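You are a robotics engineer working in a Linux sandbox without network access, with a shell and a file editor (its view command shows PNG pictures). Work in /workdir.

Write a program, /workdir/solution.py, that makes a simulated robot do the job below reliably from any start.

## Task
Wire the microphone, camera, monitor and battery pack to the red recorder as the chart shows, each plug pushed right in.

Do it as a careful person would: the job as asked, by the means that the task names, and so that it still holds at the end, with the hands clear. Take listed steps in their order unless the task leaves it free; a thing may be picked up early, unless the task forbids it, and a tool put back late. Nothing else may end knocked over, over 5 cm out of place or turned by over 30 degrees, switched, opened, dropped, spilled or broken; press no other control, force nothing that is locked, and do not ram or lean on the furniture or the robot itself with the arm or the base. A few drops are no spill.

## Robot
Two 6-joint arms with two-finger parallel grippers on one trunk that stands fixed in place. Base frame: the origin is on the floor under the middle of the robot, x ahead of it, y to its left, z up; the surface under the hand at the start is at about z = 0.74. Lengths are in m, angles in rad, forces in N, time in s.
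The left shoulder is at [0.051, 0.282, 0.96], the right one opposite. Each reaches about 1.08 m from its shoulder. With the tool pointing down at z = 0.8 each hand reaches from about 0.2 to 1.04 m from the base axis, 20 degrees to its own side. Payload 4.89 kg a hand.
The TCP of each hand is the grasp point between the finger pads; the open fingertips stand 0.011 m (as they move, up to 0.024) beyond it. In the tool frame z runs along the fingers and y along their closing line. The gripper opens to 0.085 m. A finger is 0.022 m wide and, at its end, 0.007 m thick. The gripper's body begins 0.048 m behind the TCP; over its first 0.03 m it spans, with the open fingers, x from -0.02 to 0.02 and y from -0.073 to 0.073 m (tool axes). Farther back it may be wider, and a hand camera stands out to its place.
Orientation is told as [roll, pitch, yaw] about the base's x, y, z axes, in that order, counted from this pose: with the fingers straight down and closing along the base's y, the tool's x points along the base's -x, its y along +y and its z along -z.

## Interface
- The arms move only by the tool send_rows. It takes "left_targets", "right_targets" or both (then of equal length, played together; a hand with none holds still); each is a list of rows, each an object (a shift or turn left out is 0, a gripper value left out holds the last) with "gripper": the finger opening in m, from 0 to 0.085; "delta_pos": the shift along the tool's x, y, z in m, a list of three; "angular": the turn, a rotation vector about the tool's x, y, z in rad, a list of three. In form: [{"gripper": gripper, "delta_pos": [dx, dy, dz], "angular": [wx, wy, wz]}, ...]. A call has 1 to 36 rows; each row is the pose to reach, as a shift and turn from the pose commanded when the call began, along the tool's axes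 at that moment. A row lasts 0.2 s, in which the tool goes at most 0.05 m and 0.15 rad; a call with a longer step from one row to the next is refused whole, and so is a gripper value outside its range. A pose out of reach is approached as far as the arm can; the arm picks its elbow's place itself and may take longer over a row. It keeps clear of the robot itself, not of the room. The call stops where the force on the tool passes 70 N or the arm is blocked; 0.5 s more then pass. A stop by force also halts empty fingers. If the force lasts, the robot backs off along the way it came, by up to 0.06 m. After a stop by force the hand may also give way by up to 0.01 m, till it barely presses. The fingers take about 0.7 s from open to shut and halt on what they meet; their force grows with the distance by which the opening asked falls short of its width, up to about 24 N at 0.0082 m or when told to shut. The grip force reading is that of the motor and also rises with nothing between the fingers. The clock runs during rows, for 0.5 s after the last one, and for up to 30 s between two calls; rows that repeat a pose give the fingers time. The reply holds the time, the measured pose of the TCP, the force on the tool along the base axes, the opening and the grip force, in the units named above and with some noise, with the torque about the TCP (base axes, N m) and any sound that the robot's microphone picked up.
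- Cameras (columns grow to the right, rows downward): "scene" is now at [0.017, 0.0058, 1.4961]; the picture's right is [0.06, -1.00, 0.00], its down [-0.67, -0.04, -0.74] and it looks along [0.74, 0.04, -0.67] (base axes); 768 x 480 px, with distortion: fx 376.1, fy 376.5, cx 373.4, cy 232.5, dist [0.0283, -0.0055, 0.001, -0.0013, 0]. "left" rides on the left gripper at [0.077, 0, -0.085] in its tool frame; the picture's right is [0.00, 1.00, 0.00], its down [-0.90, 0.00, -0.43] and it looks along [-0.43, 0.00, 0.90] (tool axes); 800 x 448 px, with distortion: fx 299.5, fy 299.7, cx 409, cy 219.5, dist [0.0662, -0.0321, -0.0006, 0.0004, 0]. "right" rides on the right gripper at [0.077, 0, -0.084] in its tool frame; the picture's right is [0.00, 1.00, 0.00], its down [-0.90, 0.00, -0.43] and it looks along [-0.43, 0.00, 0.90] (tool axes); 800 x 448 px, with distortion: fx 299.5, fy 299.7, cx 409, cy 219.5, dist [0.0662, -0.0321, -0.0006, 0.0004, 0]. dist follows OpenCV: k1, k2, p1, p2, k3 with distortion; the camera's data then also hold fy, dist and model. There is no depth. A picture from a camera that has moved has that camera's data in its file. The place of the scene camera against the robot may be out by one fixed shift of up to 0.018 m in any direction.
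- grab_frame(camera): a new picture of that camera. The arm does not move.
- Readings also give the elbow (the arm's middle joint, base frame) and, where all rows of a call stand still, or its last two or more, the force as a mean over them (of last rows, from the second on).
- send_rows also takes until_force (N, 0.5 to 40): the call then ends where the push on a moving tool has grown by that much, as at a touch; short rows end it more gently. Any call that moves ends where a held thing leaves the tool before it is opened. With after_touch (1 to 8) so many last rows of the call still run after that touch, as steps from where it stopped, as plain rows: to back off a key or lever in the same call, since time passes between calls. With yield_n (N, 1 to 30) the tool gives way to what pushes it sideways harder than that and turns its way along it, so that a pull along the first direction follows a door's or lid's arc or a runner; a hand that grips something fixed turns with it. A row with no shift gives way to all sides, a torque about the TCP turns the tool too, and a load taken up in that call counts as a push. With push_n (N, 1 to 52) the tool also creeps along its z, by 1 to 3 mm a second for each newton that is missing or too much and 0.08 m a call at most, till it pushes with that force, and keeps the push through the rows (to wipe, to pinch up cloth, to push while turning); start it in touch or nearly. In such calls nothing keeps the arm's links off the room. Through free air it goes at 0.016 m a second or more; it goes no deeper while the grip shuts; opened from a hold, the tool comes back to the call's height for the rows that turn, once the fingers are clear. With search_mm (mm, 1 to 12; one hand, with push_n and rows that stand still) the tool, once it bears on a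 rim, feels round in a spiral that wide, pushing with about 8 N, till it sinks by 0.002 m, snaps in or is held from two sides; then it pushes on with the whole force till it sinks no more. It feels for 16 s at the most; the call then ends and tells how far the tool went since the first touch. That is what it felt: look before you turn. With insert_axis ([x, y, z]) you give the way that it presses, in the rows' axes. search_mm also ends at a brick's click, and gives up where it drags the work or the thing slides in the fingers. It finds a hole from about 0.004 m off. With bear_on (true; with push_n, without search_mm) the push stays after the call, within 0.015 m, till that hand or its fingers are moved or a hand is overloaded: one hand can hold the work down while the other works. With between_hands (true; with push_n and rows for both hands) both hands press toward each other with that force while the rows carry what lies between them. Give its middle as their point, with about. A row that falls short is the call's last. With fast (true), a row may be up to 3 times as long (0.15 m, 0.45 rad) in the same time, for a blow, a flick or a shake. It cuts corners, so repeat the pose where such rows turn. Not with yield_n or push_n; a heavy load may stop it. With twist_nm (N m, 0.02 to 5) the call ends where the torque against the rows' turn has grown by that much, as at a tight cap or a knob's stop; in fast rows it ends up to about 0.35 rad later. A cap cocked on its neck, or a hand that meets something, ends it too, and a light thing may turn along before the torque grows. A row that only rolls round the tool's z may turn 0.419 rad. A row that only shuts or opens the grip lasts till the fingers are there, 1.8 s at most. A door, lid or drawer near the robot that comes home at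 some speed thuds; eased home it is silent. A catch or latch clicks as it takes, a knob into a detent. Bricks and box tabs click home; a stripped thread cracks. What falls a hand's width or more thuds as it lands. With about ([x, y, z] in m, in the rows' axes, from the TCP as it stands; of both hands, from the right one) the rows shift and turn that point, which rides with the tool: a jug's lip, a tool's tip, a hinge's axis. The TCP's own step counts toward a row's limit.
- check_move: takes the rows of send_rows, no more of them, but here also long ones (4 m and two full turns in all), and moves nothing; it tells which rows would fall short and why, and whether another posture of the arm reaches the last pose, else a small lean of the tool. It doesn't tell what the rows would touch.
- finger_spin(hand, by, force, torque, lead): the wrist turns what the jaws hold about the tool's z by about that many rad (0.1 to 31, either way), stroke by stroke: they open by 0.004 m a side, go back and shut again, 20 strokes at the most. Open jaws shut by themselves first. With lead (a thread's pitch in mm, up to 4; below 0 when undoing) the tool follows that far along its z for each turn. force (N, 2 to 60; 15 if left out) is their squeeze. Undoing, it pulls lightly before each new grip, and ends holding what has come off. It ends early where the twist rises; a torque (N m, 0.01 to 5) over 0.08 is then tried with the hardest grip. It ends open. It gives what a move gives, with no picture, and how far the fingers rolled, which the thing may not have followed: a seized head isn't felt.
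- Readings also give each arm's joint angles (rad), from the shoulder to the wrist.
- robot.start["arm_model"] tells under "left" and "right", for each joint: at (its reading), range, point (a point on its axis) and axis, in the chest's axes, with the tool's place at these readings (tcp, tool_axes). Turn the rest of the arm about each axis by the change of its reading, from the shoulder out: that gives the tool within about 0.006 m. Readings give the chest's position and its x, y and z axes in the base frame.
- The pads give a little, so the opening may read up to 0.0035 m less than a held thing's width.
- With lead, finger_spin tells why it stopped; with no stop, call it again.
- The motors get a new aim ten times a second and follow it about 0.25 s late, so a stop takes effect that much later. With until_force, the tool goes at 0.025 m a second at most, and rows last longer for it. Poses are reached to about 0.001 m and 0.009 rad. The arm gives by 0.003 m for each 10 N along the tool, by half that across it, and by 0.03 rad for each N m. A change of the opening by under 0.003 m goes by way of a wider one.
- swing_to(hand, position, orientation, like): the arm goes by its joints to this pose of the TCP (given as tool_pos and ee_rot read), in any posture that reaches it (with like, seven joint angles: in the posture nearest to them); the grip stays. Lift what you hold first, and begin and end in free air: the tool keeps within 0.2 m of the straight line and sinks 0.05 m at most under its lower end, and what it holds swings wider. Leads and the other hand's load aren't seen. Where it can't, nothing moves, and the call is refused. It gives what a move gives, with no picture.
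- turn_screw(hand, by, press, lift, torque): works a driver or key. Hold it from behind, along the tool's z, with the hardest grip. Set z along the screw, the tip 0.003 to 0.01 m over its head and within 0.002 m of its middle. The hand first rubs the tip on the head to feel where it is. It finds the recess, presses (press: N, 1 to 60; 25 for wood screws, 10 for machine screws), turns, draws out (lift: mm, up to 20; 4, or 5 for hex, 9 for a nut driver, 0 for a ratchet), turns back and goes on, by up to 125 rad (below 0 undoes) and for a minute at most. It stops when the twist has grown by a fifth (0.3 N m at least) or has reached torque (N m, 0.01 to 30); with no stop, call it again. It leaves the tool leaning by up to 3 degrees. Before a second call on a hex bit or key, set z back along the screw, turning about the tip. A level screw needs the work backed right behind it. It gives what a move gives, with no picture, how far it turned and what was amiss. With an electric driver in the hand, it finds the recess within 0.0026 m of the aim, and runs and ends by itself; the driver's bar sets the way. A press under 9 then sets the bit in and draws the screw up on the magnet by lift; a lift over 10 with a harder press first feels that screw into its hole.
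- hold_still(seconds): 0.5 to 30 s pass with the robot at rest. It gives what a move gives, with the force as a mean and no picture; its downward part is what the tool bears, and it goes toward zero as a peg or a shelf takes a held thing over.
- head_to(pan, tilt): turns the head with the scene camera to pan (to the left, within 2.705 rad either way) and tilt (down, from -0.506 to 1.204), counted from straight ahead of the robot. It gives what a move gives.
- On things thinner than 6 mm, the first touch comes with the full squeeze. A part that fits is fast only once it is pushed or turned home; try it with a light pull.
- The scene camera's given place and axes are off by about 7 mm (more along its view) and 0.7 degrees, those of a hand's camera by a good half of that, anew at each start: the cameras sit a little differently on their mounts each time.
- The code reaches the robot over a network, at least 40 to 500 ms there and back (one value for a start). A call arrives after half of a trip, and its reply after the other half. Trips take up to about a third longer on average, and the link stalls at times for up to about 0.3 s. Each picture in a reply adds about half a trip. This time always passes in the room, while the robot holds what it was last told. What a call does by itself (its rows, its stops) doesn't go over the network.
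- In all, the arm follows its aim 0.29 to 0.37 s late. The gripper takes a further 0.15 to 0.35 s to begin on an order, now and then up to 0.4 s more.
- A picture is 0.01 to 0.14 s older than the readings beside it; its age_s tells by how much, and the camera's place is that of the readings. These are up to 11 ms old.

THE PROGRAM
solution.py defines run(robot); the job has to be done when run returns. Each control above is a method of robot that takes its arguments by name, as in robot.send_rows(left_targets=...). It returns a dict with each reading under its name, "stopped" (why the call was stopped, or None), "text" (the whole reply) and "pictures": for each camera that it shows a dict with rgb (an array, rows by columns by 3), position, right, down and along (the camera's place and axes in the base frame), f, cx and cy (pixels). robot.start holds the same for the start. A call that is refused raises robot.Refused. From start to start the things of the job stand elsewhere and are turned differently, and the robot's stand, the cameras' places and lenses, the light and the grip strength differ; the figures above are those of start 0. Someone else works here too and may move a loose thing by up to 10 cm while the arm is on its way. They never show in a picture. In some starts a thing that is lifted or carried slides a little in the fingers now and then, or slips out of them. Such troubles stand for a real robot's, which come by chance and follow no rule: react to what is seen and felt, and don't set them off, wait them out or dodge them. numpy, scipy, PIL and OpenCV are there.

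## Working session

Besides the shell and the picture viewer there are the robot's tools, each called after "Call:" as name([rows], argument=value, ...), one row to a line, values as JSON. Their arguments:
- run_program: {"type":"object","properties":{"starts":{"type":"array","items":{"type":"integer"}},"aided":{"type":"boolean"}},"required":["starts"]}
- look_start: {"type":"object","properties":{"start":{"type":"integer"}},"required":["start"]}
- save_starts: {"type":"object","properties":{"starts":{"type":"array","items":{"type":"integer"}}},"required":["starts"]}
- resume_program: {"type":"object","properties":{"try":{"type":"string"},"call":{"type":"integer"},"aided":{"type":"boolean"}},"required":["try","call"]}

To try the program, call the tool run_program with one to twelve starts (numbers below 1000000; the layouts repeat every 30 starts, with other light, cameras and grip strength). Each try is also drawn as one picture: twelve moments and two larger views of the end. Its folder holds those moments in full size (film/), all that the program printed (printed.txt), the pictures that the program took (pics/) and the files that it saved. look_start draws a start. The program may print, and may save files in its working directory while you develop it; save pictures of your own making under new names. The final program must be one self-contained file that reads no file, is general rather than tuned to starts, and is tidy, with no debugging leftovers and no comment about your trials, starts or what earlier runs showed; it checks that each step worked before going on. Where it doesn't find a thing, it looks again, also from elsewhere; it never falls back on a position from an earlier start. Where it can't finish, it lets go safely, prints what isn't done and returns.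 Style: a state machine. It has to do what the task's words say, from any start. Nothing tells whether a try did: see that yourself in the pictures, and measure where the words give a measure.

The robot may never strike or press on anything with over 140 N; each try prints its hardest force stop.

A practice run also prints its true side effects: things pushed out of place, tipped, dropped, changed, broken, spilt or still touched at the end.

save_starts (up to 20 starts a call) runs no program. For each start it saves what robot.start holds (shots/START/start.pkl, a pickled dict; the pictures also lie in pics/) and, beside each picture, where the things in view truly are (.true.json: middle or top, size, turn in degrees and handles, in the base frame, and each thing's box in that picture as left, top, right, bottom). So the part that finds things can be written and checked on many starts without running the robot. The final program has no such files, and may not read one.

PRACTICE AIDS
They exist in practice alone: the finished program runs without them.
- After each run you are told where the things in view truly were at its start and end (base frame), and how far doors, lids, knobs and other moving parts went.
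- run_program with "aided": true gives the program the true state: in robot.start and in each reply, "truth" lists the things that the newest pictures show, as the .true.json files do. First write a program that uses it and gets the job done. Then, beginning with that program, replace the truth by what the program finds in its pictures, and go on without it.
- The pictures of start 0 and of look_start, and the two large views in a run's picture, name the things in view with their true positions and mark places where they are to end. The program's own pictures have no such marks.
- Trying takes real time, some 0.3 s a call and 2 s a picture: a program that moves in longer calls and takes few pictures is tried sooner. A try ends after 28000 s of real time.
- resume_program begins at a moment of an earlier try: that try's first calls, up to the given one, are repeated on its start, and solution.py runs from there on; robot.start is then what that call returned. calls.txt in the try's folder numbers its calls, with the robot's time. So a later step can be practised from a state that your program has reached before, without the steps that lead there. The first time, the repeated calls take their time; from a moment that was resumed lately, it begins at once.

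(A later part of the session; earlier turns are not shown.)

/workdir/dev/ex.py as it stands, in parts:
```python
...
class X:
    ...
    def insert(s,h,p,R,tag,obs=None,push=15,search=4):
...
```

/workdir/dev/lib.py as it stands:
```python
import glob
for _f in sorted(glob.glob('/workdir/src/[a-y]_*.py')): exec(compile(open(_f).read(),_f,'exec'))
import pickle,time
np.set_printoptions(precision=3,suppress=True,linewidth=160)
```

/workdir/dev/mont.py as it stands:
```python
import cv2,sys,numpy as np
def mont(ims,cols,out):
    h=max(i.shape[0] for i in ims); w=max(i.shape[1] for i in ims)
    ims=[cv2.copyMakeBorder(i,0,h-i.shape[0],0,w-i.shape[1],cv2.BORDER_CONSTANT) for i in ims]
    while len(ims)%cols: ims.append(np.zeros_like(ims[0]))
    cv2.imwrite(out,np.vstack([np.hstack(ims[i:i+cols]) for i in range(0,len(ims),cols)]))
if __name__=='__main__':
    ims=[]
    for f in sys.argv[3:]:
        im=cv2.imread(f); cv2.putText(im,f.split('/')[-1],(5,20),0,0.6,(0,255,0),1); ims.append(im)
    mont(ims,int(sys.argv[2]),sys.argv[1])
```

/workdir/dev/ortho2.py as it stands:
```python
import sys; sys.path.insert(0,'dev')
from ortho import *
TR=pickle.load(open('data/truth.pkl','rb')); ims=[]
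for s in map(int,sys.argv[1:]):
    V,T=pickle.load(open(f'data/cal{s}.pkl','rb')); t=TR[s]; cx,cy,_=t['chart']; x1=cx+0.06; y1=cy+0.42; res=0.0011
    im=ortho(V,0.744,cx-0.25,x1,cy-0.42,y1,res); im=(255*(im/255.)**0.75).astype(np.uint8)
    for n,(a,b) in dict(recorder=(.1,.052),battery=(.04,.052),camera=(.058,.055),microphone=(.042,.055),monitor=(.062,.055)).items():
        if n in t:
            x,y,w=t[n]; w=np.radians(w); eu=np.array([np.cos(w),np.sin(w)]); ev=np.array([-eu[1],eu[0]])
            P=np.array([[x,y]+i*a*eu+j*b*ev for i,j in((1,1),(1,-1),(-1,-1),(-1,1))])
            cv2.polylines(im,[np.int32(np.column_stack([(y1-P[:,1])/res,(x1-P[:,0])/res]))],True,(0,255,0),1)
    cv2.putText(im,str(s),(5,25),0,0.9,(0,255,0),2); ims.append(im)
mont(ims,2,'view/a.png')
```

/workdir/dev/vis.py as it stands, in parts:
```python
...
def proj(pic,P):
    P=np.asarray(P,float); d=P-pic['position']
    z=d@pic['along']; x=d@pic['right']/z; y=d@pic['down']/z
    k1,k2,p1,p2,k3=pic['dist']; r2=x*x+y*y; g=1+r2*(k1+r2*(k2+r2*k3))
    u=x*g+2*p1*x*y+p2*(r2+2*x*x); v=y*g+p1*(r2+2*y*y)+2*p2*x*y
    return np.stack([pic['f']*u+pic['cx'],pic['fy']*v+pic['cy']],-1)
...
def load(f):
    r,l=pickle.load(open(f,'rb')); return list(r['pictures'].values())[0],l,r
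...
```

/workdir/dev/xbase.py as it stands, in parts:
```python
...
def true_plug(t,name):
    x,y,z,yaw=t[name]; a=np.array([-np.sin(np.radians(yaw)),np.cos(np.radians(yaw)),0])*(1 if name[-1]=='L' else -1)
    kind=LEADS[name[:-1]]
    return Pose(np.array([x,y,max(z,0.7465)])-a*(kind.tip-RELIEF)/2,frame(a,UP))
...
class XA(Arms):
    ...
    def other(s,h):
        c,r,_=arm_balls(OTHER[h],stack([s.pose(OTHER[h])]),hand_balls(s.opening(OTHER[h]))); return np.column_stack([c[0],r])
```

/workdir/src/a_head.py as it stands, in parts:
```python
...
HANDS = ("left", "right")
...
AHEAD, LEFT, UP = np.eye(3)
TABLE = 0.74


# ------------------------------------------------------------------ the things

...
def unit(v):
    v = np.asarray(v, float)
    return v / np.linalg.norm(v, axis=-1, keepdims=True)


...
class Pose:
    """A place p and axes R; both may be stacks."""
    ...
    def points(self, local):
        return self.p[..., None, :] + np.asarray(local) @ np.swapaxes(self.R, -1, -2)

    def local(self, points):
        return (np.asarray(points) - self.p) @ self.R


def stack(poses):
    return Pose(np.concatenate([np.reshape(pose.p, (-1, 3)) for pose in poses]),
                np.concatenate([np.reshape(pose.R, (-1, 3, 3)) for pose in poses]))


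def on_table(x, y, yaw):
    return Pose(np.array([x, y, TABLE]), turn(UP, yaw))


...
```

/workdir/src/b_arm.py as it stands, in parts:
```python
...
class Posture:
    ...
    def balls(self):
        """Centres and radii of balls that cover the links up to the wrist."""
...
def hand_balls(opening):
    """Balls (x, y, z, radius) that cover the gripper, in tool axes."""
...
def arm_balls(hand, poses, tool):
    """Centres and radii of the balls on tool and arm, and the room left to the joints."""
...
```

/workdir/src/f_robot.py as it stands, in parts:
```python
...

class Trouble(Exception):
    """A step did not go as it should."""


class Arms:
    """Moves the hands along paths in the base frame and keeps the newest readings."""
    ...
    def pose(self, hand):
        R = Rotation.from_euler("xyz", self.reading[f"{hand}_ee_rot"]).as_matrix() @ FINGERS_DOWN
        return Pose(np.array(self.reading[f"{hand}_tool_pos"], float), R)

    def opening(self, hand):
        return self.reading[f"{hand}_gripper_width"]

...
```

Call:
run_program(starts=[9,11,17,23,2,16], aided=true)

```text
start 9: the program ran to its end; ended at 129 s after 58 calls; force stops 0; side effects: none; picture: runs/019_start9/film.png
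truly, at the start (base frame, m): red lead middle [0.959, -0.006, 0.746]; red plug middle [0.941, 0.254, 0.746], turned 4.0 degrees; red plug middle [0.974, -0.266, 0.747], turned 4.0 degrees; blue lead middle [0.82, 0.034, 0.743]; blue plug middle [0.822, 0.256, 0.746], turned 0.0 degrees; blue plug middle [0.818, -0.189, 0.746], turned -1.0 degrees; white lead middle [0.855, -0.005, 0.743]; white plug middle [0.855, 0.223, 0.746], turned 0.0 degrees; white plug middle [0.855, -0.233, 0.746], turned 0.0 degrees; yellow lead middle [0.89, -0.015, 0.743]; yellow plug middle [0.89, 0.242, 0.746], turned 0.0 degrees; yellow plug middle [0.89, -0.272, 0.746], turned 0.0 degrees; battery pack middle [0.682, -0.198, 0.771], turned -98.0 degrees; camera middle [0.679, 0.236, 0.781], turned -112.0 degrees; monitor middle [0.877, -0.387, 0.795], turned -81.0 degrees; recorder middle [0.727, -0.023, 0.767], turned -96.0 degrees
truly, at the end (base frame, m): red lead middle [0.935, 0.032, 0.751]; red plug middle [0.911, 0.266, 0.747], turned 37.0 degrees; red plug middle [0.882, -0.122, 0.749], turned 59.0 degrees; blue lead middle [0.817, 0.034, 0.743]; blue plug middle [0.808, 0.256, 0.746], turned 1.0 degrees; blue plug middle [0.818, -0.189, 0.746], turned -1.0 degrees; white lead middle [0.854, -0.006, 0.743]; white plug middle [0.821, 0.218, 0.746], turned 16.0 degrees; white plug middle [0.855, -0.233, 0.746], turned 1.0 degrees; yellow lead middle [0.873, -0.017, 0.743]; yellow plug middle [0.835, 0.232, 0.746], turned 18.0 degrees; yellow plug middle [0.867, -0.271, 0.746], turned -1.0 degrees; camera middle [0.679, 0.236, 0.781], turned -112.0 degrees; battery pack middle [0.682, -0.198, 0.771], turned -98.0 degrees; thumb nut middle [0.715, 0.48, 0.753], turned -90.0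 degrees; monitor middle [0.811, -0.378, 0.795], turned -40.0 degrees
9 left grasp [80.  0.  0.  0.] 0.006 0.012 w [0.0128]
9 right grasp [100.   0.   5.   0.] 0.014 0.021 w [0.0129]
   [  12. -254.    6.] F [8. 4. 2.] o [-1.  0. -0.] 13 13 
   [ -14. -248.    8.] F [7. 2. 7.] o [ 0. -0.  0.] 13 13 
   [ -36. -228.    3.] F [ 4. -6. 10.] o [1. 0. 0.] 13 13 
   [ -41. -197.    3.] F [  1. -10.  10.] o [-0.  2.  1.] 13 13 
   [ -37. -160.    3.] F [ -2. -10.   9.] o [-0.  5. -0.] 13 13 
   [ -37. -140.    3.] F [-0. -6.  1.] o [1. 7. 0.] 13 13 
   [ -35. -117.   14.] F [-1. -2. -0.] o [ 0.  3. -0.] 13 13 
   [-34. -95.  13.] F [-0. -5. -1.] o [1. 4. 0.] 13 13 
   [-35. -70.  14.] F [-0. -5. -1.] o [0. 4. 1.] 13 13 
s0 [[6.0, 246.0, 7.0], [-37.0, -68.0, 18.0]]
hold [-0.03   0.698  0.349  0.   ] 0.023 0.068
press [ 0.002  0.    -0.001] [-1.4  1.   1.5]
s1 [[6.0, 244.0, 6.0], [-23.0, -169.0, 9.0]]
   [-18. 252.   6.] F [ 7.  2. -2.] o [-12.  -4.   3.] 13 0 
   [-50. 233.   5.] F [ 9.  0. -3.] o [-15.  -3.   5.] 13 0 
   [-70. 201.   8.] F [ 8.  1. -3.] o [-14.  -2.   3.] 13 0 
   [-91. 170.  21.] F [ 6.  1. -2.] o [-12.  -0.   3.] 13 0 
   [-110.  140.   34.] F [ 6.  0. -3.] o [-11.   0.   3.] 13 0 
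   [-136.  106.   54.] F [ 6.  2. -4.] o [-10.   0.   4.] 13 0 
   [-160.   70.   75.] F [ 5.  1. -3.] o [-10.   0.   4.] 13 0 
   [-199.   40.   87.] F [ 7.  0. -4.] o [-10.  -0.   6.] 13 0 
   [-238.   10.  101.] F [16.  1. -7.] o [-18.  -1.  10.] 13 0 
   [-281.  -20.  103.] F [ 9.  1. -3.] o [-12.  -1.   6.] 13 0 
   [-321.  -50.  104.] F [ 7.  0. -3.] o [-11.   0.   3.] 13 0 
   [-360.  -81.  104.] F [ 7.  0. -2.] o [-12.   1.   3.] 13 0 
   [-403. -110.  105.] F [-1. -0.  0.] o [-2. -0.  4.] 13 0 
s2 [[-403.0, -110.0, 108.0], [-59.0, -137.0, 9.0]]
s3 [[-25.0, 271.0, 7.0], [-54.0, -117.0, 9.0]]

start 11: the program ran to its end; ended at 111 s after 56 calls; force stops 1, the hardest at 70 N; side effects: none; picture: runs/019_start11/film.png
truly, at the start (base frame, m): red lead middle [1.068, -0.08, 0.745]; red plug middle [1.052, 0.18, 0.746], turned 5.0 degrees; red plug middle [1.085, -0.339, 0.746], turned 4.0 degrees; blue lead middle [0.906, -0.026, 0.743]; blue plug middle [0.918, 0.196, 0.746], turned -3.0 degrees; blue plug middle [0.894, -0.248, 0.746], turned -3.0 degrees; white lead middle [0.949, -0.028, 0.743]; white plug middle [0.952, 0.2, 0.746], turned -1.0 degrees; white plug middle [0.945, -0.255, 0.746], turned -1.0 degrees; yellow lead middle [0.99, -0.067, 0.743]; yellow plug middle [0.992, 0.191, 0.746], turned 0.0 degrees; yellow plug middle [0.989, -0.324, 0.746], turned 0.0 degrees; battery pack middle [0.794, -0.275, 0.771], turned -117.0 degrees; camera middle [0.785, 0.139, 0.781], turned -72.0 degrees; recorder middle [0.831, -0.089, 0.767], turned -98.0 degrees
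truly, at the end (base frame, m): red lead middle [1.029, -0.023, 0.754]; red plug middle [1.013, 0.203, 0.746], turned -158.0 degrees; blue lead middle [0.906, -0.026, 0.743]; blue plug middle [0.918, 0.196, 0.746], turned -3.0 degrees; blue plug middle [0.894, -0.248, 0.746], turned -3.0 degrees; white lead middle [0.943, -0.028, 0.743]; white plug middle [0.946, 0.199, 0.746], turned -8.0 degrees; white plug middle [0.945, -0.256, 0.746], turned -1.0 degrees; yellow lead middle [0.977, -0.069, 0.743]; yellow plug middle [0.96, 0.182, 0.746], turned -11.0 degrees; yellow plug middle [0.989, -0.324, 0.746], turned 0.0 degrees; battery pack middle [0.794, -0.275, 0.771], turned -117.0 degrees; thumb nut middle [0.815, 0.43, 0.753], turned -90.0 degrees; thumb nut middle [0.815, 0.49, 0.753], turned -90.0 degrees; camera middle [0.785, 0.139, 0.781], turned -72.0 degrees; white spacer middle [0.88, 0.43, 0.757], turned -90.0 degrees
11 left grasp [100.   0. -25.   0.] 0.016 0.011 w [0.0149, 0.0149, 0.0148]
STOP right stopped in row 16 (right hand): the force on the tool passed its limit at 70 N (the readings are from after the stop); the commanded pose is now the measured one
11 right grasp [110.   0.  30.   0.] 0.036 0.006 w [0.0001]
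   [  10. -254.   14.] F [-0. -0.  4.] o [-0.  0.  2.] 0 14 
s0 [[1.0, 243.0, 7.0], [44.0, -261.0, 6.0]]
hold [0.    0.873 0.524 0.   ] 0.02 0.019
press [-0.002 -0.001  0.004] [-0.7  0.   0.6]
s1 [[2.0, 244.0, 8.0], [44.0, -261.0, 6.0]]
   [-19. 252.  10.] F [3. 1. 5.] o [-0.  1.  0.] 14 0 
   [-46. 237.   9.] F [12.  2.  9.] o [-11.  -0.   2.] 13 0 
   [-72. 202.   9.] F [9. 4. 7.] o [-13.  -2.   4.] 13 0 
   [-91. 170.  16.] F [ 8.  3. -2.] o [-18.  -4.   5.] 13 0 
   [-112.  138.   35.] F [ 6.  2. -2.] o [-12.  -1.   3.] 13 0 
   [-136.  105.   51.] F [ 5.  1. -4.] o [-34.  -7.  12.] 13 0 
   [-160.   69.   75.] F [ 5.  1. -2.] o [-9.  1.  4.] 13 0 
   [-198.   41.   84.] F [12.  2. -6.] o [-17.   2.   8.] 13 0 
   [-238.   10.   94.] F [16.  0. -7.] o [-19.  -0.  12.] 13 0 
   [-276.  -18.  100.] F [18.  2. -8.] o [-23.  -1.  13.] 13 0 
   [-322.  -52.  104.] F [11.  1. -4.] o [-15.  -1.   7.] 13 0 
   [-363.  -81.  107.] F [ 8.  1. -1.] o [-12.  -1.   6.] 13 0 
   [-400. -109.  106.] F [10.  2. -2.] o [-12.  -2.   5.] 13 0 
s2 [[-404.0, -109.0, 103.0], [13.0, -172.0, 10.0]]
s3 [[-37.0, 284.0, 6.0], [6.0, -173.0, 10.0]]

start 17: the program ran to its end; ended at 129 s after 61 calls; force stops 0; side effects: none; picture: runs/019_start17/film.png
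truly, at the start (base frame, m): red lead middle [1.017, -0.058, 0.746]; red plug middle [1.012, 0.203, 0.746], turned 1.0 degrees; red plug middle [1.02, -0.319, 0.746], turned 1.0 degrees; blue lead middle [0.87, -0.075, 0.743]; blue plug middle [0.87, 0.147, 0.746], turned 0.0 degrees; blue plug middle [0.87, -0.297, 0.746], turned 0.0 degrees; white lead middle [0.905, -0.055, 0.743]; white plug middle [0.905, 0.173, 0.746], turned 0.0 degrees; white plug middle [0.905, -0.283, 0.746], turned 0.0 degrees; yellow lead middle [0.94, -0.065, 0.743]; yellow plug middle [0.94, 0.192, 0.746], turned 0.0 degrees; yellow plug middle [0.94, -0.322, 0.746], turned 0.0 degrees; battery pack middle [0.727, -0.31, 0.771], turned -114.0 degrees; camera middle [0.768, 0.24, 0.781], turned -100.0 degrees; monitor middle [0.912, -0.438, 0.795], turned -75.0 degrees; recorder middle [0.772, -0.056, 0.767], turned -85.0 degrees
truly, at the end (base frame, m): red lead middle [0.979, -0.038, 0.746]; red plug middle [0.957, 0.21, 0.747], turned -98.0 degrees; red plug middle [0.996, -0.246, 0.751], turned 8.0 degrees; blue lead middle [0.869, -0.075, 0.743]; blue plug middle [0.862, 0.148, 0.746], turned 7.0 degrees; blue plug middle [0.87, -0.297, 0.746], turned 0.0 degrees; white lead middle [0.9, -0.055, 0.743]; white plug middle [0.876, 0.171, 0.746], turned 8.0 degrees; white plug middle [0.905, -0.283, 0.746], turned 0.0 degrees; yellow lead middle [0.927, -0.07, 0.743]; yellow plug middle [0.894, 0.18, 0.746], turned 4.0 degrees; yellow plug middle [0.922, -0.323, 0.746], turned -4.0 degrees; battery pack middle [0.727, -0.31, 0.771], turned -114.0 degrees; thumb nut middle [0.765, 0.43, 0.753], turned -90.0 degrees; camera middle [0.768, 0.24, 0.781], turned -100.0 degrees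; thumb nut middle [0.765, 0.49, 0.753], turned -90.0 degrees
17 left grasp [ 90.   0. -15.   0.] 0.004 0.009 w [0.0139, 0.0135]
17 right grasp [100.   0.  10.   0.] 0.01 0.004 w [0.0134]
   [   5. -250.    8.] F [9. 2. 6.] o [-0.  1.  0.] 13 14 
   [ -14. -249.    7.] F [5. 2. 6.] o [ 0.  0. -1.] 13 14 
   [ -36. -228.    6.] F [ 5. -4.  8.] o [-0.  0.  0.] 13 14 
   [ -41. -197.    5.] F [ 2. -8. 10.] o [ 0.  1. -0.] 13 13 
   [ -37. -164.    5.] F [ -1. -16.  14.] o [-0.  7.  0.] 13 13 
   [ -36. -137.    5.] F [-1. -8.  7.] o [0. 5. 1.] 13 13 
   [ -34. -119.    9.] F [-0. -4. -1.] o [1. 4. 1.] 13 13 
   [-34. -95.  12.] F [ 0. -3. -2.] o [0. 2. 0.] 13 13 
   [-34. -68.  18.] F [-0. -4. -1.] o [ 0.  4. -0.] 13 13 
s0 [[15.0, 236.0, 8.0], [-36.0, -67.0, 19.0]]
hold [-0.03   0.698  0.349  0.   ] 0.023 0.04
press [-0.002 -0.001  0.003] [ 0.1 -0.4 -0.6]
s1 [[15.0, 234.0, 8.0], [-29.0, -184.0, 11.0]]
   [-17. 254.   7.] F [7. 4. 1.] o [-10.  -4.   3.] 13 0 
   [-49. 236.   6.] F [14.  6.  3.] o [-18.  -9.   6.] 13 0 
   [-72. 199.   5.] F [9. 5. 3.] o [-13.  -5.   4.] 13 0 
   [-92. 169.  15.] F [10.  4. -2.] o [-18.  -7.   5.] 13 0 
   [-110.  140.   31.] F [ 6.  2. -2.] o [-12.  -1.   5.] 13 0 
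   [-136.  105.   53.] F [ 5.  0. -3.] o [-9. -0.  5.] 13 0 
   [-160.   71.   72.] F [ 5.  1. -2.] o [-11.  -0.   5.] 13 0 
   [-201.   40.   86.] F [ 5.  1. -3.] o [-10.  -0.   4.] 13 0 
   [-239.   11.  101.] F [ 7.  0. -3.] o [-9. -0.  5.] 13 0 
   [-260.   -6.  101.] F [ 5. -0. -3.] o [-7.  0.  5.] 13 0 STOP
   [-261.   -6.  102.] F [ 3.  0. -2.] o [-6. -2.  4.] 13 0 STOP
   [-261.   -6.  102.] F [ 4.  0. -2.] o [-7.  0.  5.] 13 0 STOP
   [-261.   -6.  102.] F [ 3.  0. -2.] o [-7.  0.  5.] 13 0 STOP
   [-261.   -6.  102.] F [ 3.  0. -2.] o [-6. -0.  5.] 13 0 STOP
s2 [[-263.0, -6.0, 103.0], [3.0, -181.0, 11.0]]
s3 [[-38.0, 275.0, 7.0], [1.0, -181.0, 11.0]]

start 23: the program ran to its end; ended at 127 s after 56 calls; force stops 0; side effects: none; picture: runs/019_start23/film.png
truly, at the start (base frame, m): red lead middle [0.991, -0.054, 0.744]; red plug middle [1.003, 0.204, 0.747], turned -2.0 degrees; red plug middle [0.982, -0.312, 0.749], turned 1.0 degrees; blue lead middle [0.836, -0.068, 0.743]; blue plug middle [0.843, 0.154, 0.746], turned -2.0 degrees; blue plug middle [0.828, -0.291, 0.746], turned -2.0 degrees; white lead middle [0.896, -0.053, 0.743]; white plug middle [0.906, 0.174, 0.746], turned -3.0 degrees; white plug middle [0.885, -0.281, 0.746], turned -3.0 degrees; yellow lead middle [0.94, -0.065, 0.743]; yellow plug middle [0.94, 0.192, 0.746], turned 0.0 degrees; yellow plug middle [0.94, -0.322, 0.746], turned 0.0 degrees; battery pack middle [0.727, -0.312, 0.771], turned -118.0 degrees; camera middle [0.719, 0.249, 0.781], turned -95.0 degrees; monitor middle [0.902, -0.46, 0.795], turned -96.0 degrees
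truly, at the end (base frame, m): red lead middle [0.956, -0.016, 0.753]; red plug middle [0.958, 0.218, 0.747], turned -9.0 degrees; red plug middle [0.921, -0.22, 0.75], turned 67.0 degrees; blue lead middle [0.836, -0.068, 0.743]; blue plug middle [0.843, 0.154, 0.746], turned -2.0 degrees; blue plug middle [0.828, -0.291, 0.746], turned -2.0 degrees; white lead middle [0.892, -0.054, 0.743]; white plug middle [0.865, 0.169, 0.746], turned 18.0 degrees; white plug middle [0.885, -0.281, 0.746], turned -3.0 degrees; yellow lead middle [0.928, -0.067, 0.743]; yellow plug middle [0.882, 0.176, 0.746], turned 22.0 degrees; yellow plug middle [0.915, -0.316, 0.746], turned 5.0 degrees; battery pack middle [0.727, -0.312, 0.771], turned -118.0 degrees; camera middle [0.719, 0.249, 0.781], turned -95.0 degrees; thumb nut middle [0.765, 0.43, 0.753], turned -90.0 degrees; thumb nut middle [0.765, 0.49, 0.753], turned -90.0 degrees
23 left grasp [100.   0. -10.   0.] 0.022 0.006 w [0.0127]
23 right grasp [80.  0.  5.  0.] 0.017 0.01 w [0.0128]
   [ -16. -249.    5.] F [-2. -2.  0.] o [1. 1. 1.] 13 13 
   [ -38. -225.    5.] F [-2. -2.  4.] o [-0.  1. -0.] 13 13 
   [ -40. -196.    5.] F [ 0. -4.  4.] o [-0. -0. -0.] 13 13 
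   [ -35. -159.    4.] F [-0. -4.  1.] o [ 1.  1. -0.] 13 13 
   [ -35. -140.    9.] F [ 0. -1.  0.] o [ 0.  0. -0.] 13 13 
   [ -33. -120.   13.] F [-0. -1. -1.] o [0. 0. 0.] 13 13 
   [-35. -97.  13.] F [ 1. -2. -1.] o [1. 3. 0.] 13 13 
   [-33. -70.  15.] F [-0. -4. -1.] o [-0.  4.  0.] 13 13 
s0 [[16.0, 236.0, 9.0], [-33.0, -70.0, 18.0]]
hold [-0.03   0.698  0.349  0.   ] 0.023 0.045
press [ 0.001 -0.    -0.001] [-0.1  0.5  0.4]
s1 [[16.0, 235.0, 9.0], [-31.0, -172.0, 11.0]]
   [-19. 251.   5.] F [-1.  0. -0.] o [-5. -1.  1.] 13 0 
   [-50. 235.   4.] F [ 5. -2.  0.] o [-4.  1.  1.] 13 0 
   [-69. 201.   8.] F [ 7.  2. -2.] o [-12.  -3.   3.] 13 0 
   [-91. 169.  21.] F [-0.  1.  1.] o [-2.  1.  1.] 13 0 
   [-110.  140.   33.] F [-1. -1. -0.] o [-1. -0.  1.] 13 0 
   [-135.  106.   55.] F [ 1. -0. -0.] o [-2. -1.  1.] 13 0 
   [-159.   70.   73.] F [0. 0. 0.] o [-2.  0.  1.] 13 0 
   [-200.   40.   85.] F [-1.  0.  1.] o [-1. -0.  1.] 13 0 
   [-238.   11.   96.] F [ 6.  2. -3.] o [-6. -4.  1.] 13 0 
   [-275.  -17.   99.] F [14.  6. -2.] o [-17.  -6.   2.] 13 0 
   [-326.  -53.  106.] F [-0.  0.  0.] o [-1. -0.  3.] 13 0 
   [-362.  -81.  104.] F [ 0.  1. -0.] o [-2.  0.  2.] 13 0 
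   [-400. -108.  106.] F [-0.  1. -0.] o [-1.  1.  2.] 13 0 
s2 [[-403.0, -108.0, 109.0], [-59.0, -171.0, 9.0]]
s3 [[-27.0, 272.0, 7.0], [-64.0, -166.0, 10.0]]

start 2: the program ran to its end; ended at 75 s after 35 calls; force stops 0; side effects: none; picture: runs/019_start2/film.png
truly, at the start (base frame, m): red lead middle [0.969, -0.114, 0.745]; red plug middle [0.942, 0.143, 0.746], turned -1.0 degrees; red plug middle [0.993, -0.373, 0.746], turned 5.0 degrees; blue lead middle [0.814, -0.131, 0.743]; blue plug middle [0.817, 0.092, 0.746], turned -1.0 degrees; blue plug middle [0.81, -0.353, 0.746], turned -1.0 degrees; white lead middle [0.855, -0.105, 0.743]; white plug middle [0.855, 0.123, 0.746], turned 0.0 degrees; white plug middle [0.855, -0.333, 0.746], turned 0.0 degrees; yellow lead middle [0.887, -0.13, 0.743]; yellow plug middle [0.889, 0.128, 0.746], turned 0.0 degrees; yellow plug middle [0.887, -0.387, 0.746], turned 0.0 degrees; camera middle [0.706, 0.127, 0.781], turned -115.0 degrees; battery pack middle [0.727, -0.373, 0.771], turned -85.0 degrees; thumb nut middle [0.715, 0.38, 0.753], turned -90.0 degrees; microphone middle [0.86, 0.257, 0.82], turned -98.0 degrees
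truly, at the end (base frame, m): red lead middle [0.885, -0.119, 0.747]; red plug middle [0.905, 0.109, 0.746], turned -177.0 degrees; red plug middle [0.929, -0.348, 0.746], turned -150.0 degrees; blue lead middle [0.814, -0.131, 0.743]; blue plug middle [0.817, 0.092, 0.746], turned -1.0 degrees; blue plug middle [0.81, -0.353, 0.746], turned -1.0 degrees; white lead middle [0.852, -0.105, 0.743]; white plug middle [0.855, 0.123, 0.746], turned 0.0 degrees; white plug middle [0.833, -0.331, 0.746], turned -10.0 degrees; yellow lead middle [0.88, -0.128, 0.743]; yellow plug middle [0.885, 0.128, 0.746], turned 0.0 degrees; yellow plug middle [0.857, -0.383, 0.746], turned -1.0 degrees; battery pack middle [0.727, -0.373, 0.771], turned -85.0 degrees; thumb nut middle [0.715, 0.38, 0.753], turned -90.0 degrees; thumb nut middle [0.715, 0.44, 0.753], turned -90.0 degrees; white spacer middle [0.78, 0.38, 0.757], turned -90.0 degrees
2 right grasp [90.  0.  5.  0.] 0.016 0.011 w [0.0133]
hold [-0.015  0.785 -0.524  0.   ] 0.02 0.019
press [-0.     0.001  0.004] [-0.1  0.4  0.3]
s1 [[-5.0, 255.0, 6.0], [46.0, -258.0, 8.0]]
   [  13. -253.    4.] F [-0.  0.  0.] o [-0.  1.  0.] 13 0 
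   [ -19. -250.    2.] F [ 4.  1. -1.] o [-9.  1.  2.] 13 0 
   [ -46. -236.    2.] F [11.  1. -1.] o [-18.   4.   4.] 13 0 
   [ -73. -201.    6.] F [ 4.  0. -1.] o [-11.  -1.   4.] 13 0 
   [ -92. -170.   17.] F [ 6. -1. -3.] o [-12.   0.   5.] 13 0 
   [-111. -141.   33.] F [ 5. -2. -2.] o [-11.  -1.   5.] 13 0 
   [-135. -107.   53.] F [ 5. -1. -3.] o [-10.  -1.   6.] 13 0 
   [-161.  -69.   71.] F [ 5. -1. -4.] o [-10.  -1.   4.] 13 0 
   [-199.  -39.   81.] F [ 5. -1. -3.] o [-9. -1.  5.] 13 0 
   [-239.  -12.   91.] F [13. -1. -5.] o [-16.   1.   8.] 13 0 
   [-282.   20.   99.] F [11. -0. -4.] o [-12.   1.   6.] 13 0 
   [-318.   49.  102.] F [10. -0. -3.] o [-13.   2.   5.] 13 0 
   [-359.   81.  103.] F [10. -1. -3.] o [-16.   0.   7.] 13 0 
   [-400.  108.  103.] F [ 9.  0. -1.] o [-13.   0.   4.] 13 0 
s2 [[-36.0, 222.0, 6.0], [-391.0, 110.0, 108.0]]
s3 [[-41.0, 224.0, 6.0], [-17.0, -233.0, 6.0]]

start 16: the program ran to its end; ended at 80 s after 34 calls; force stops 0; side effects: none; picture: runs/019_start16/film.png
truly, at the start (base frame, m): red lead middle [0.958, -0.021, 0.745]; red plug middle [0.938, 0.237, 0.746], turned 4.0 degrees; red plug middle [0.979, -0.278, 0.746], turned 5.0 degrees; blue lead middle [0.798, 0.002, 0.743]; blue plug middle [0.782, 0.224, 0.746], turned 4.0 degrees; blue plug middle [0.814, -0.22, 0.746], turned 4.0 degrees; white lead middle [0.84, -0.011, 0.743]; white plug middle [0.829, 0.217, 0.746], turned 3.0 degrees; white plug middle [0.85, -0.238, 0.746], turned 3.0 degrees; yellow lead middle [0.89, -0.015, 0.743]; yellow plug middle [0.89, 0.242, 0.746], turned 0.0 degrees; yellow plug middle [0.89, -0.272, 0.746], turned 0.0 degrees; microphone middle [0.804, 0.353, 0.82], turned -93.0 degrees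; camera middle [0.677, 0.193, 0.781], turned -104.0 degrees; battery pack middle [0.711, -0.233, 0.771], turned -69.0 degrees; thumb nut middle [0.715, 0.48, 0.753], turned -90.0 degrees
truly, at the end (base frame, m): red lead middle [0.919, -0.047, 0.75]; red plug middle [0.926, 0.202, 0.746], turned -4.0 degrees; red plug middle [0.921, -0.284, 0.746], turned 8.0 degrees; blue lead middle [0.798, 0.002, 0.743]; blue plug middle [0.782, 0.224, 0.746], turned 4.0 degrees; blue plug middle [0.814, -0.22, 0.746], turned 4.0 degrees; white lead middle [0.839, -0.011, 0.743]; white plug middle [0.829, 0.217, 0.746], turned 3.0 degrees; white plug middle [0.84, -0.237, 0.746], turned -1.0 degrees; yellow lead middle [0.882, -0.013, 0.743]; yellow plug middle [0.89, 0.244, 0.746], turned 1.0 degrees; yellow plug middle [0.854, -0.268, 0.746], turned -4.0 degrees; battery pack middle [0.711, -0.233, 0.771], turned -69.0 degrees; camera middle [0.677, 0.193, 0.781], turned -104.0 degrees; thumb nut middle [0.715, 0.48, 0.753], turned -90.0 degrees; microphone middle [0.804, 0.353, 0.82], turned -93.0 degrees
16 right grasp [90.  0.  5.  0.] 0.02 0.015 w [0.013]
hold [-0.03   0.698 -0.349  0.   ] 0.023 0.049
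press [-0.001 -0.     0.003] [0.3 0.3 0. ]
s1 [[-9.0, 250.0, 6.0], [31.0, -263.0, 8.0]]
   [ -19. -251.    7.] F [4. 0. 1.] o [-3.  0.  2.] 13 0 
   [ -49. -235.    4.] F [11.  1. -0.] o [-16.   2.   2.] 13 0 
   [ -70. -201.    6.] F [ 9. -2. -2.] o [-16.   1.   4.] 13 0 
   [ -90. -168.   17.] F [ 7. -1. -3.] o [-14.   1.   4.] 13 0 
   [-114. -140.   33.] F [ 6.  0. -3.] o [-11.  -0.   4.] 13 0 
   [-137. -106.   52.] F [ 6. -0. -3.] o [-10.  -1.   4.] 13 0 
   [-158.  -71.   76.] F [ 5. -1. -3.] o [-8. -1.  5.] 13 0 
   [-198.  -40.   87.] F [ 7.  0. -3.] o [-8. -0.  4.] 13 0 
   [-241.   -9.  105.] F [-0.  1. -1.] o [-2.  0.  2.] 13 0 
   [-282.   20.  100.] F [-0.  0. -1.] o [-2. -0.  3.] 13 0 
   [-319.   48.  104.] F [ 0.  0. -0.] o [-3. -1.  3.] 13 0 
   [-362.   80.  103.] F [-1. -0.  0.] o [-2.  0.  3.] 13 0 
   [-399.  111.  102.] F [ 0. -1.  0.] o [-1. -0.  3.] 13 0 
s2 [[7.0, 251.0, 6.0], [-401.0, 110.0, 107.0]]
s3 [[-21.0, 217.0, 6.0], [-26.0, -269.0, 6.0]]
```

```bash
cd /workdir; grep -n "fingermask" -A8 dev/ortho2.py | head -30; cat > /tmp/a.py <<'P'
exec(open('dev/lib.py').read()); TRUTH=pickle.load(open('data/truth.pkl','rb')); exec(open('dev/xbase.py').read())
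import sys; sys.path.insert(0,'dev')
from vis import *; from mont import mont
def fm(uv):
    u,v=uv[...,0],uv[...,1]; return (u>2)&(u<797)&(v>2)&(v<445)&~((v>240)&(np.abs(u-409)<40+np.maximum(v-305,0)*1.7))
def samp(v,P):
    uv=proj(v,P).astype(np.float32); d=(P-v['position'])@v['along']; r=np.linalg.norm(P-v['position'],axis=-1)
    return cv2.remap(v['rgb'].astype(np.float32),uv[...,0],uv[...,1],cv2.INTER_LINEAR),fm(uv)&(d>0.5*r)
acc={n:[] for n in FACE}; col={c:[] for c in LEADS}; tabs=[]
g=np.stack(np.meshgrid(np.arange(-0.075,0.075,0.0005),np.arange(-0.11,0.11,0.0005),indexing='ij'),-1)[::-1,:,::-1]
for s in range(30):
    V,T=pickle.load(open(f'data/cal{s}.pkl','rb')); t=TRUTH[s]; c=t['chart']
    tp=np.stack(np.meshgrid(np.arange(c[0]-0.35,c[0],0.005),np.arange(c[1]-0.5,c[1]+0.45,0.005)),-1); tp=np.dstack([tp,0*tp[...,0]+0.74])
    for v in V:
        a,m=samp(v,tp); a=a[m]; a=a[a.min(1)>0.6*a.max(1)]; l=a.sum(1); v['tab']=np.median(a[l>np.percentile(l,40)],0); tabs.append(v['tab'])
        for k in LEADS:
            for e in 'LR':
                if k+e in t:
                    p=true_plug(t,k+e).p+[0,0,0.003]; a,m=samp(v,p[None,None])
                    if m[0,0] and np.linalg.norm(p-v['position'])<0.42: col[k].append(a[0,0]/v['tab'])
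    for n in FACE:
        if n not in t: continue
        P=on_table(t[n][0],t[n][1],np.radians(t[n][2])).points(np.dstack([g,0*g[...,0]+FACE[n]]).reshape(-1,3)).reshape(*g.shape[:2],3)
        S=[]
        for v in V:
            a,m=samp(v,P); a=a/v['tab']; a[~m]=np.nan
            if np.linalg.norm(P[150,220]-v['position'])<0.42: S.append(a)
        acc[n].append(np.nanmedian(S,0))
print('table',np.percentile(tabs,[0,10,50,90,100],axis=0))
for k in col:
    a=np.array(col[k]); print(k,len(a),'rgb',np.percentile(a,[10,50,90],axis=0).T.round(2).tolist(),'r/g',np.percentile(a[:,0]/a[:,1],[10,25,50,75,90]),'b/g',np.percentile(a[:,2]/a[:,1],[10,25,50,75,90]))
M={n:np.nanmedian(acc[n],0) for n in acc}; pickle.dump(M,open('data/mean.pkl','wb'))
ims=[]
for n in M:
    im=np.clip(np.nan_to_num(M[n])[...,::-1]*170,0,255).astype(np.uint8).copy()
    for x in range(20,440,20): im[::10,x]=(0,255,0)
    im[150,::4]=(0,255,255); im[::4,220]=(0,255,255); ims.append(im)
mont(ims,3,'view/a.png')
P
python3 /tmp/a.py 2>&1 | grep -v Warn
```

```text
  acc[n].append(np.nanmedian(S,0))
table [[116.283 113.654 105.544]
 [138.036 135.321 124.427]
 [164.726 159.163 144.781]
 [195.583 185.663 171.23 ]
 [254.828 254.736 254.506]]
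blue 200 rgb [[0.04, 0.58, 0.76], [0.19, 0.77, 0.96], [0.43, 1.24, 1.49]] r/g [0.177 0.497 0.738 0.785 0.804] b/g [1.511 1.555 1.621 1.922 2.288]
yellow 198 rgb [[0.94, 1.42, 1.59], [0.8, 1.23, 1.37], [0.1, 0.46, 0.67]] r/g [1.126 1.149 1.166 1.18  1.19 ] b/g [0.128 0.253 0.368 0.469 0.527]
white 209 rgb [[0.75, 1.36, 1.59], [0.72, 1.34, 1.56], [0.69, 1.34, 1.56]] r/g [1.005 1.016 1.022 1.029 1.045] b/g [0.964 0.986 0.997 1.007 1.016]
red 172 rgb [[1.04, 1.28, 1.44], [0.39, 0.55, 0.65], [0.33, 0.51, 0.61]] r/g [2.08  2.22  2.336 2.563 2.877] b/g [0.828 0.89  0.918 0.941 0.959]
```

View /workdir/view/a.png

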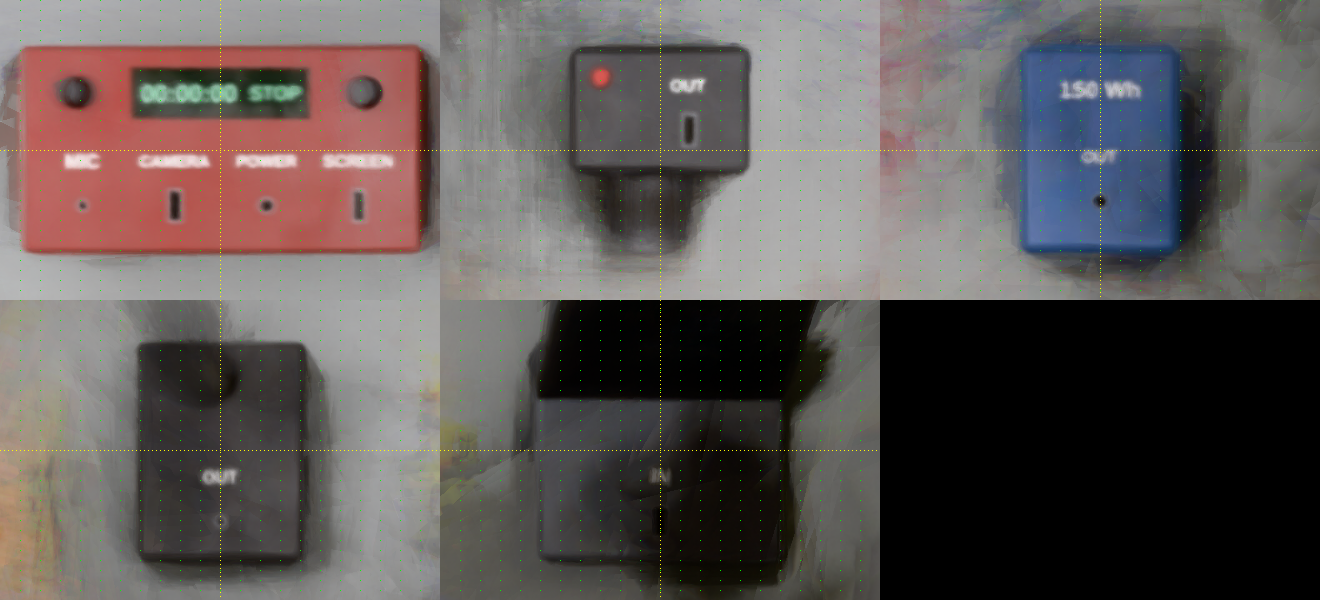

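```bash
cd /workdir; cat > src/d_view.py <<'P'
# --------------------------------------------------------------------- pictures

# Outline of one finger in tool axes: its distance from the middle, as a share of
# half the opening plus a constant, and its place along the tool.
FINGER_OUTLINE = np.array([(1, -0.0005, 0.026), (1, 0.0090, 0.026), (1, 0.0160, 0.012),
                           (1, 0.0200, -0.016), (0.7, 0.045, -0.030), (0, 0.085, -0.068),
                           (0, 0.0, -0.068), (0, 0.0, -0.048), (1, -0.0005, -0.030)])


def blur(image, sigma):
    return cv2.GaussianBlur(image, (0, 0), sigma)


def ramp(value, low, high):
    return np.clip((value - low) / (high - low), 0, 1)


class View:
    """A hand camera's picture, undistorted, with the robot's own parts masked."""

    def __init__(self, hand, picture, tool, opening, arms):
        self.hand, self.tool, self.opening, self.arms = hand, tool, opening, arms
        self.K = np.array([[picture["f"], 0, picture["cx"] - 0.5],
                           [0, picture["fy"], picture["cy"] - 0.5], [0, 0, 1]])
        self.size = picture["rgb"].shape[1::-1]
        maps = cv2.initUndistortRectifyMap(self.K, np.array(picture["dist"], float), None, self.K,
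                                           self.size, cv2.CV_32FC1)
        self.raw = cv2.remap(np.asarray(picture["rgb"], np.uint8), *maps, cv2.INTER_CUBIC)
        self.inside = ((np.minimum(*maps) > 2) & (maps[0] < self.size[0] - 3)
                       & (maps[1] < self.size[1] - 3))
        axes = np.column_stack([picture["right"], picture["down"], picture["along"]])
        self.nominal = self.camera = Pose(np.array(picture["position"], float), axes)
        self.balance = np.ones(3)
        self.mask_robot()

    def calibrate(self, mount):
        self.camera, self.balance = mount.corrected(self), mount.balance
        self.mask_robot()
        return self

    def project(self, points):
        q = self.camera.local(points) @ self.K.T
        return q[..., :2] / np.maximum(q[..., 2:], 1e-3), q[..., 2]

    def rays(self, step):
        """Unit directions through the middles of blocks of step by step pixels."""
        u, v = np.meshgrid(*(np.arange(0, n, step) + (step - 1) / 2 for n in self.size))
        return unit(np.dstack([u, v, np.ones_like(u)]) @ (self.camera.R @ np.linalg.inv(self.K)).T)

    def mask_robot(self):
        offsets, radii = self.arms[:, :3] - self.camera.p, self.arms[:, 3] + 0.006
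        reach = np.sqrt(np.maximum(np.sum(offsets ** 2, 1) - radii ** 2, 1e-4))
        hit = (self.rays(8) @ offsets.T > reach).any(-1).astype(np.uint8)
        hit = cv2.resize(hit, self.size, interpolation=cv2.INTER_NEAREST)
        share, constant, z = FINGER_OUTLINE.T
        for side, x in itertools.product((-1, 1), (-0.011, 0, 0.011)):
            outline = np.column_stack([x + 0 * z, side * (share * self.opening / 2 + constant), z])
            cv2.fillPoly(hit, [np.int32(self.project(self.tool.points(outline))[0].round())], 1)
        self.clear = self.inside & (hit == 0)

    def rgb(self):
        return self.raw / self.balance.astype(np.float32)

    def table_colour(self):
        rays = self.rays(4)
        spots = self.camera.p + rays * (TABLE - self.camera.p[2]) / np.minimum(rays[..., 2:], -1e-3)
        near = np.linalg.norm(spots - [0.85, -0.03, TABLE], axis=-1) < 0.3
        colours = self.raw[::4, ::4][near & self.clear[::4, ::4]].astype(float)
        colours = colours[(colours.min(1) > 0.6 * colours.max(1)) & (colours.max(1) < 250)]
        return colours[colours.sum(1) > np.median(colours.sum(1))]

    def tint(self, colour):
        """How much each pixel looks like a lead of this colour, from 0 to 1."""
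        r, g, b = cv2.split(self.rgb())
        if colour == "red":
            return ramp((r - g - np.abs(g - b)) / (r + 25), 0.10, 0.34)
        if colour == "blue":
            return ramp((b - np.maximum(r, g)) / (b + 25), 0.05, 0.25)
        if colour == "yellow":
            return ramp((g - b - np.abs(r - g)) / (g + 60), 0.06, 0.24)
        palest = np.minimum(np.minimum(r, g), b)
        grey = cv2.resize(np.uint8(np.clip(g, 0, 255)), None, fx=0.25, fy=0.25,
                          interpolation=cv2.INTER_AREA)
        around = cv2.resize(cv2.medianBlur(grey, 15), self.size).astype(np.float32)
        return ramp((palest + 10) / (around + 10), 1.02, 1.16)

    def on_plane(self, image, plane, pitch, shape):
        """The image laid on a grid in a plane's x and y, and how well each cell is seen."""
        grid = np.column_stack([pitch * plane.R[:, :2], plane.p - self.camera.p])
        homography = self.K @ self.camera.R.T @ grid
        flags = cv2.INTER_LINEAR | cv2.WARP_INVERSE_MAP
        laid = cv2.warpPerspective(image, homography, shape, flags=flags)
        seen = cv2.warpPerspective(self.clear.astype(np.float32), homography, shape, flags=flags)
        i, j = np.arange(shape[0]), np.arange(shape[1])[:, None]
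        depth = homography[2, 0] * i + homography[2, 1] * j + homography[2, 2]
        height = max(plane.local(self.camera.p)[2], 0)
        cell = np.maximum(depth, 1e-3) ** 3 / (height + 1e-6) / (self.K[0, 0] * 0.001) ** 2
        return laid, np.float32((seen > 0.99) * (depth > 0.02) / (0.5 + cell) ** 2)


# ------------------------------------------------------------------ calibration

@dataclass
class Mount:
    """How a hand's camera really sits, and its colour cast."""
    shift: np.ndarray
    twist: np.ndarray
    offset: np.ndarray
    balance: np.ndarray = field(default_factory=lambda: np.ones(3))

    def corrected(self, view):
        return Pose(view.nominal.p + view.tool.R @ self.shift + self.offset,
                    view.nominal.R @ Rotation.from_rotvec(self.twist).as_matrix())


class Matches:
    """Features that were recognised in two views."""

    def __init__(self, views):
        self.views = views
        sift = cv2.SIFT_create(1500, contrastThreshold=0.02, enable_precise_upscale=True)
        rays, looks = [], []
        for view in views:
            grey = cv2.createCLAHE(2.0, (8, 4)).apply(cv2.cvtColor(view.raw, cv2.COLOR_RGB2GRAY))
            points, look = sift.detectAndCompute(grey, view.clear.astype(np.uint8))
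            rays.append(np.array([(*point.pt, 1) for point in points]) @ np.linalg.inv(view.K).T)
            looks.append(np.sqrt(look / look.sum(1, keepdims=True)))
        found = [(i, j, rays[i][best.queryIdx], rays[j][best.trainIdx])
                 for i, j in itertools.combinations(range(len(views)), 2)
                 for best, second in cv2.BFMatcher().knnMatch(looks[i], looks[j], k=2)
                 if best.distance < 0.75 * second.distance]
        self.i, self.j, self.a, self.b = (np.array(column) for column in zip(*found))

    def intersect(self, cameras):
        """Each feature's place, and by how many pixels its two rays miss each other."""
        first, second = cameras[self.i], cameras[self.j]
        a, b = (first.R @ self.a[..., None])[..., 0], (second.R @ self.b[..., None])[..., 0]
        base, normal = second.p - first.p, np.cross(a, b)
        slopes = np.hstack([(np.cross(b, base)[:, None] @ first.R)[:, 0, :2],
                            (np.cross(base, a)[:, None] @ second.R)[:, 0, :2]])
        miss = self.views[0].K[0, 0] * np.sum(normal * base, 1) / np.linalg.norm(slopes, axis=1)
        depth = np.sum(np.cross(base, b) * normal, 1) / np.sum(normal ** 2, 1)
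        places = first.p + depth[:, None] * a
        return np.where((depth > 0.15)[:, None], places, np.nan), miss


def find_mounts(views):
    """Calibrate both cameras so that the views agree; also gives the features' places."""
    matches = Matches(views)
    spread = np.repeat([0.005, 0.01, 0.005, 0.01, 0.002], 3)

    def mounts(x):
        return {"left": Mount(x[0:3], x[3:6], -x[12:] / 2),
                "right": Mount(x[6:9], x[9:12], x[12:] / 2)}

    def intersect(x):
        return matches.intersect(stack([mounts(x)[view.hand].corrected(view) for view in views]))

    x = np.zeros(15)
    for tolerance in (12, 3, 1.2):
        places, miss = intersect(x)
        good = (np.abs(miss) < tolerance) & (places[:, 2] > -0.2) & (places[:, 2] < TABLE + 0.23)
        if good.sum() < 80:
            raise Trouble("the survey pictures have too little in common")
        x = least_squares(lambda x: np.r_[intersect(x)[1][good], 0.3 * x / spread], x,
                          loss="soft_l1", f_scale=0.3, x_scale=spread).x
    result = mounts(x)
    for hand, mount in result.items():
        colours = np.concatenate([view.table_colour() for view in views if view.hand == hand])
        mount.balance = np.median(colours / colours.mean(1, keepdims=True), 0)
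    places, miss = intersect(x)
    return result, places[good & (np.abs(miss) < 0.7)]


P
python3 - <<'P'
s=open('/workdir/src/f_robot.py').read()
t='''class Trouble(Exception):
    """A step did not go as it should."""


'''
s=s.replace(t,''); open('/workdir/src/f_robot.py','w').write(s)
s=open('/workdir/src/a_head.py').read()
s=s.replace("TABLE = 0.74\n\n\n","TABLE = 0.74\n\n\n"+t); open('/workdir/src/a_head.py','w').write(s)
P
cat > dev/data.py <<'P'
# after lib.py: survey views of a layout
import glob,sys; sys.path.insert(0,'/workdir/dev')
from mont import mont
TRUTH=pickle.load(open('/workdir/data/truth.pkl','rb')); exec(open('/workdir/dev/xbase.py').read())
class _R: pass
def mkview(f,hand):
    r,l=pickle.load(open(f,'rb')); ro=_R(); ro.start=l; A=Arms(ro); balls=[]
    for h in HANDS:
        c,rad,_=arm_balls(h,stack([A.pose(h)]),hand_balls(A.opening(h)) if h!=hand else np.zeros((0,4))); balls.append(np.column_stack([c[0],rad]))
    return View(hand,r['pictures'][hand],A.pose(hand),A.opening(hand),np.concatenate(balls))
def rawviews(s):
    d=glob.glob(f'/workdir/runs/01[123]_start{s+30}')[0]
    return [mkview(f'{d}/{h[0].upper()}{i}.pkl',h) for h in HANDS for i in range(6)]
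def survey(s):
    V=rawviews(s); M,X=pickle.load(open(f'/workdir/data/m{s}.pkl','rb'))
    return [v.calibrate(Mount(*M[v.hand])) for v in V],X
def bgr(v,g=0.75): return np.ascontiguousarray((255*(v.raw/255.)**g).astype(np.uint8)[...,::-1])
P
cat > /tmp/a.py <<'P'
exec(open('dev/lib.py').read()); exec(open('dev/data.py').read())
for s in range(int(sys.argv[1]),30,2):
    t=time.time(); V=rawviews(s); t1=time.time(); M,X=find_mounts(V)
    pickle.dump(({h:(m.shift,m.twist,m.offset,m.balance) for h,m in M.items()},X),open(f'data/m{s}.pkl','wb'))
    O,_=pickle.load(open(f'data/cal{s}.pkl','rb')); V=[v.calibrate(M[v.hand]) for v in V]
    print(s,len(X),'%.1f %.1f'%(t1-t,time.time()-t1),'d',np.abs([v.camera.p-o['position'] for v,o in zip(V,O)]).max().round(4),M['left'].balance,M['right'].offset*1e3)
P
export OMP_NUM_THREADS=1; python3 /tmp/a.py 0 > /tmp/0.txt & python3 /tmp/a.py 1 > /tmp/1.txt; wait; head -8 /tmp/0.txt; awk '{print $2,$6}' /tmp/0.txt /tmp/1.txt | tr '\n' ';'
```

```text
0 832 0.7 12.2 d 0.0003 [1.037 1.006 0.954] [0.647 0.131 0.049]
2 869 0.7 13.3 d 0.001 [1.057 1.004 0.938] [-0.151  0.562 -0.597]
4 747 0.6 11.5 d 0.001 [1.084 1.007 0.907] [-0.407 -0.525 -0.297]
6 930 0.5 11.5 d 0.0002 [1.037 1.011 0.951] [-0.388 -0.317  0.219]
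8 784 0.4 11.1 d 0.0008 [1.032 1.016 0.951] [ 0.469 -0.435 -0.24 ]
10 774 0.5 9.9 d 0.0006 [1.092 1.005 0.901] [-0.52  -0.498 -0.006]
12 1029 0.5 11.9 d 0.0004 [1.085 1.008 0.905] [-0.242  0.339 -0.557]
14 959 0.4 12.2 d 0.0003 [1.019 1.017 0.963] [ 0.665  0.31  -0.299]
832 0.0003;869 0.001;747 0.001;930 0.0002;784 0.0008;774 0.0006;1029 0.0004;959 0.0003;884 0.0008;776 0.0004;961 0.001;771 0.0008;904 0.0011;770 0.0015;584 0.0005;855 0.0006;955 0.0012;706 0.0003;791 0.0009;951 0.0005;1005 0.0006;905 0.0013;977 0.0009;810 0.0005;823 0.0005;840 0.0004;827 0.0004;800 0.0012;796 0.0008;725 0.0008;
```

```bash
cd /workdir; ls runs/008_start20/*.pkl runs/004_start0/ | head -30; cat > /tmp/a.py <<'P'
exec(open('dev/lib.py').read()); exec(open('dev/data.py').read())
ims=[]
def ov(v):
    im=bgr(v,0.6); cs,_=cv2.findContours(v.clear.astype(np.uint8),cv2.RETR_LIST,cv2.CHAIN_APPROX_NONE); cv2.drawContours(im,cs,-1,(0,255,0),1); return im
V,X=survey(2); M,_=pickle.load(open('data/m2.pkl','rb'))
ims.append(ov(V[2])); 
t=np.dstack([V[2].tint('blue'),V[2].tint('yellow'),V[2].tint('red')])+V[2].tint('white')[...,None]*0.7; ims.append(np.uint8(np.clip(t,0,1)*255*V[2].clear[...,None]))
for f in ('r0','r1'): ims.append(ov(mkview(f'runs/009_start2/{f}.pkl','left')))
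mont(ims,2,'view/a.png')
P
python3 /tmp/a.py
```

```text
runs/008_start20/s1.pkl
runs/008_start20/s2.pkl
runs/008_start20/s3.pkl
runs/008_start20/y0.pkl
runs/008_start20/y1.pkl
runs/008_start20/y2.pkl
runs/008_start20/y3.pkl
runs/008_start20/y4.pkl
runs/008_start20/y5.pkl
runs/008_start20/y6.pkl
runs/008_start20/y7.pkl
runs/008_start20/y8.pkl

runs/004_start0/:
a0.pkl
bat.pkl
calls.txt
cam.pkl
film
film.png
mic.pkl
mon.pkl
pics
pl.pkl
pl2.pkl
pl3.pkl
printed.txt
rec.pkl
rec0.pkl
sc.pkl
```

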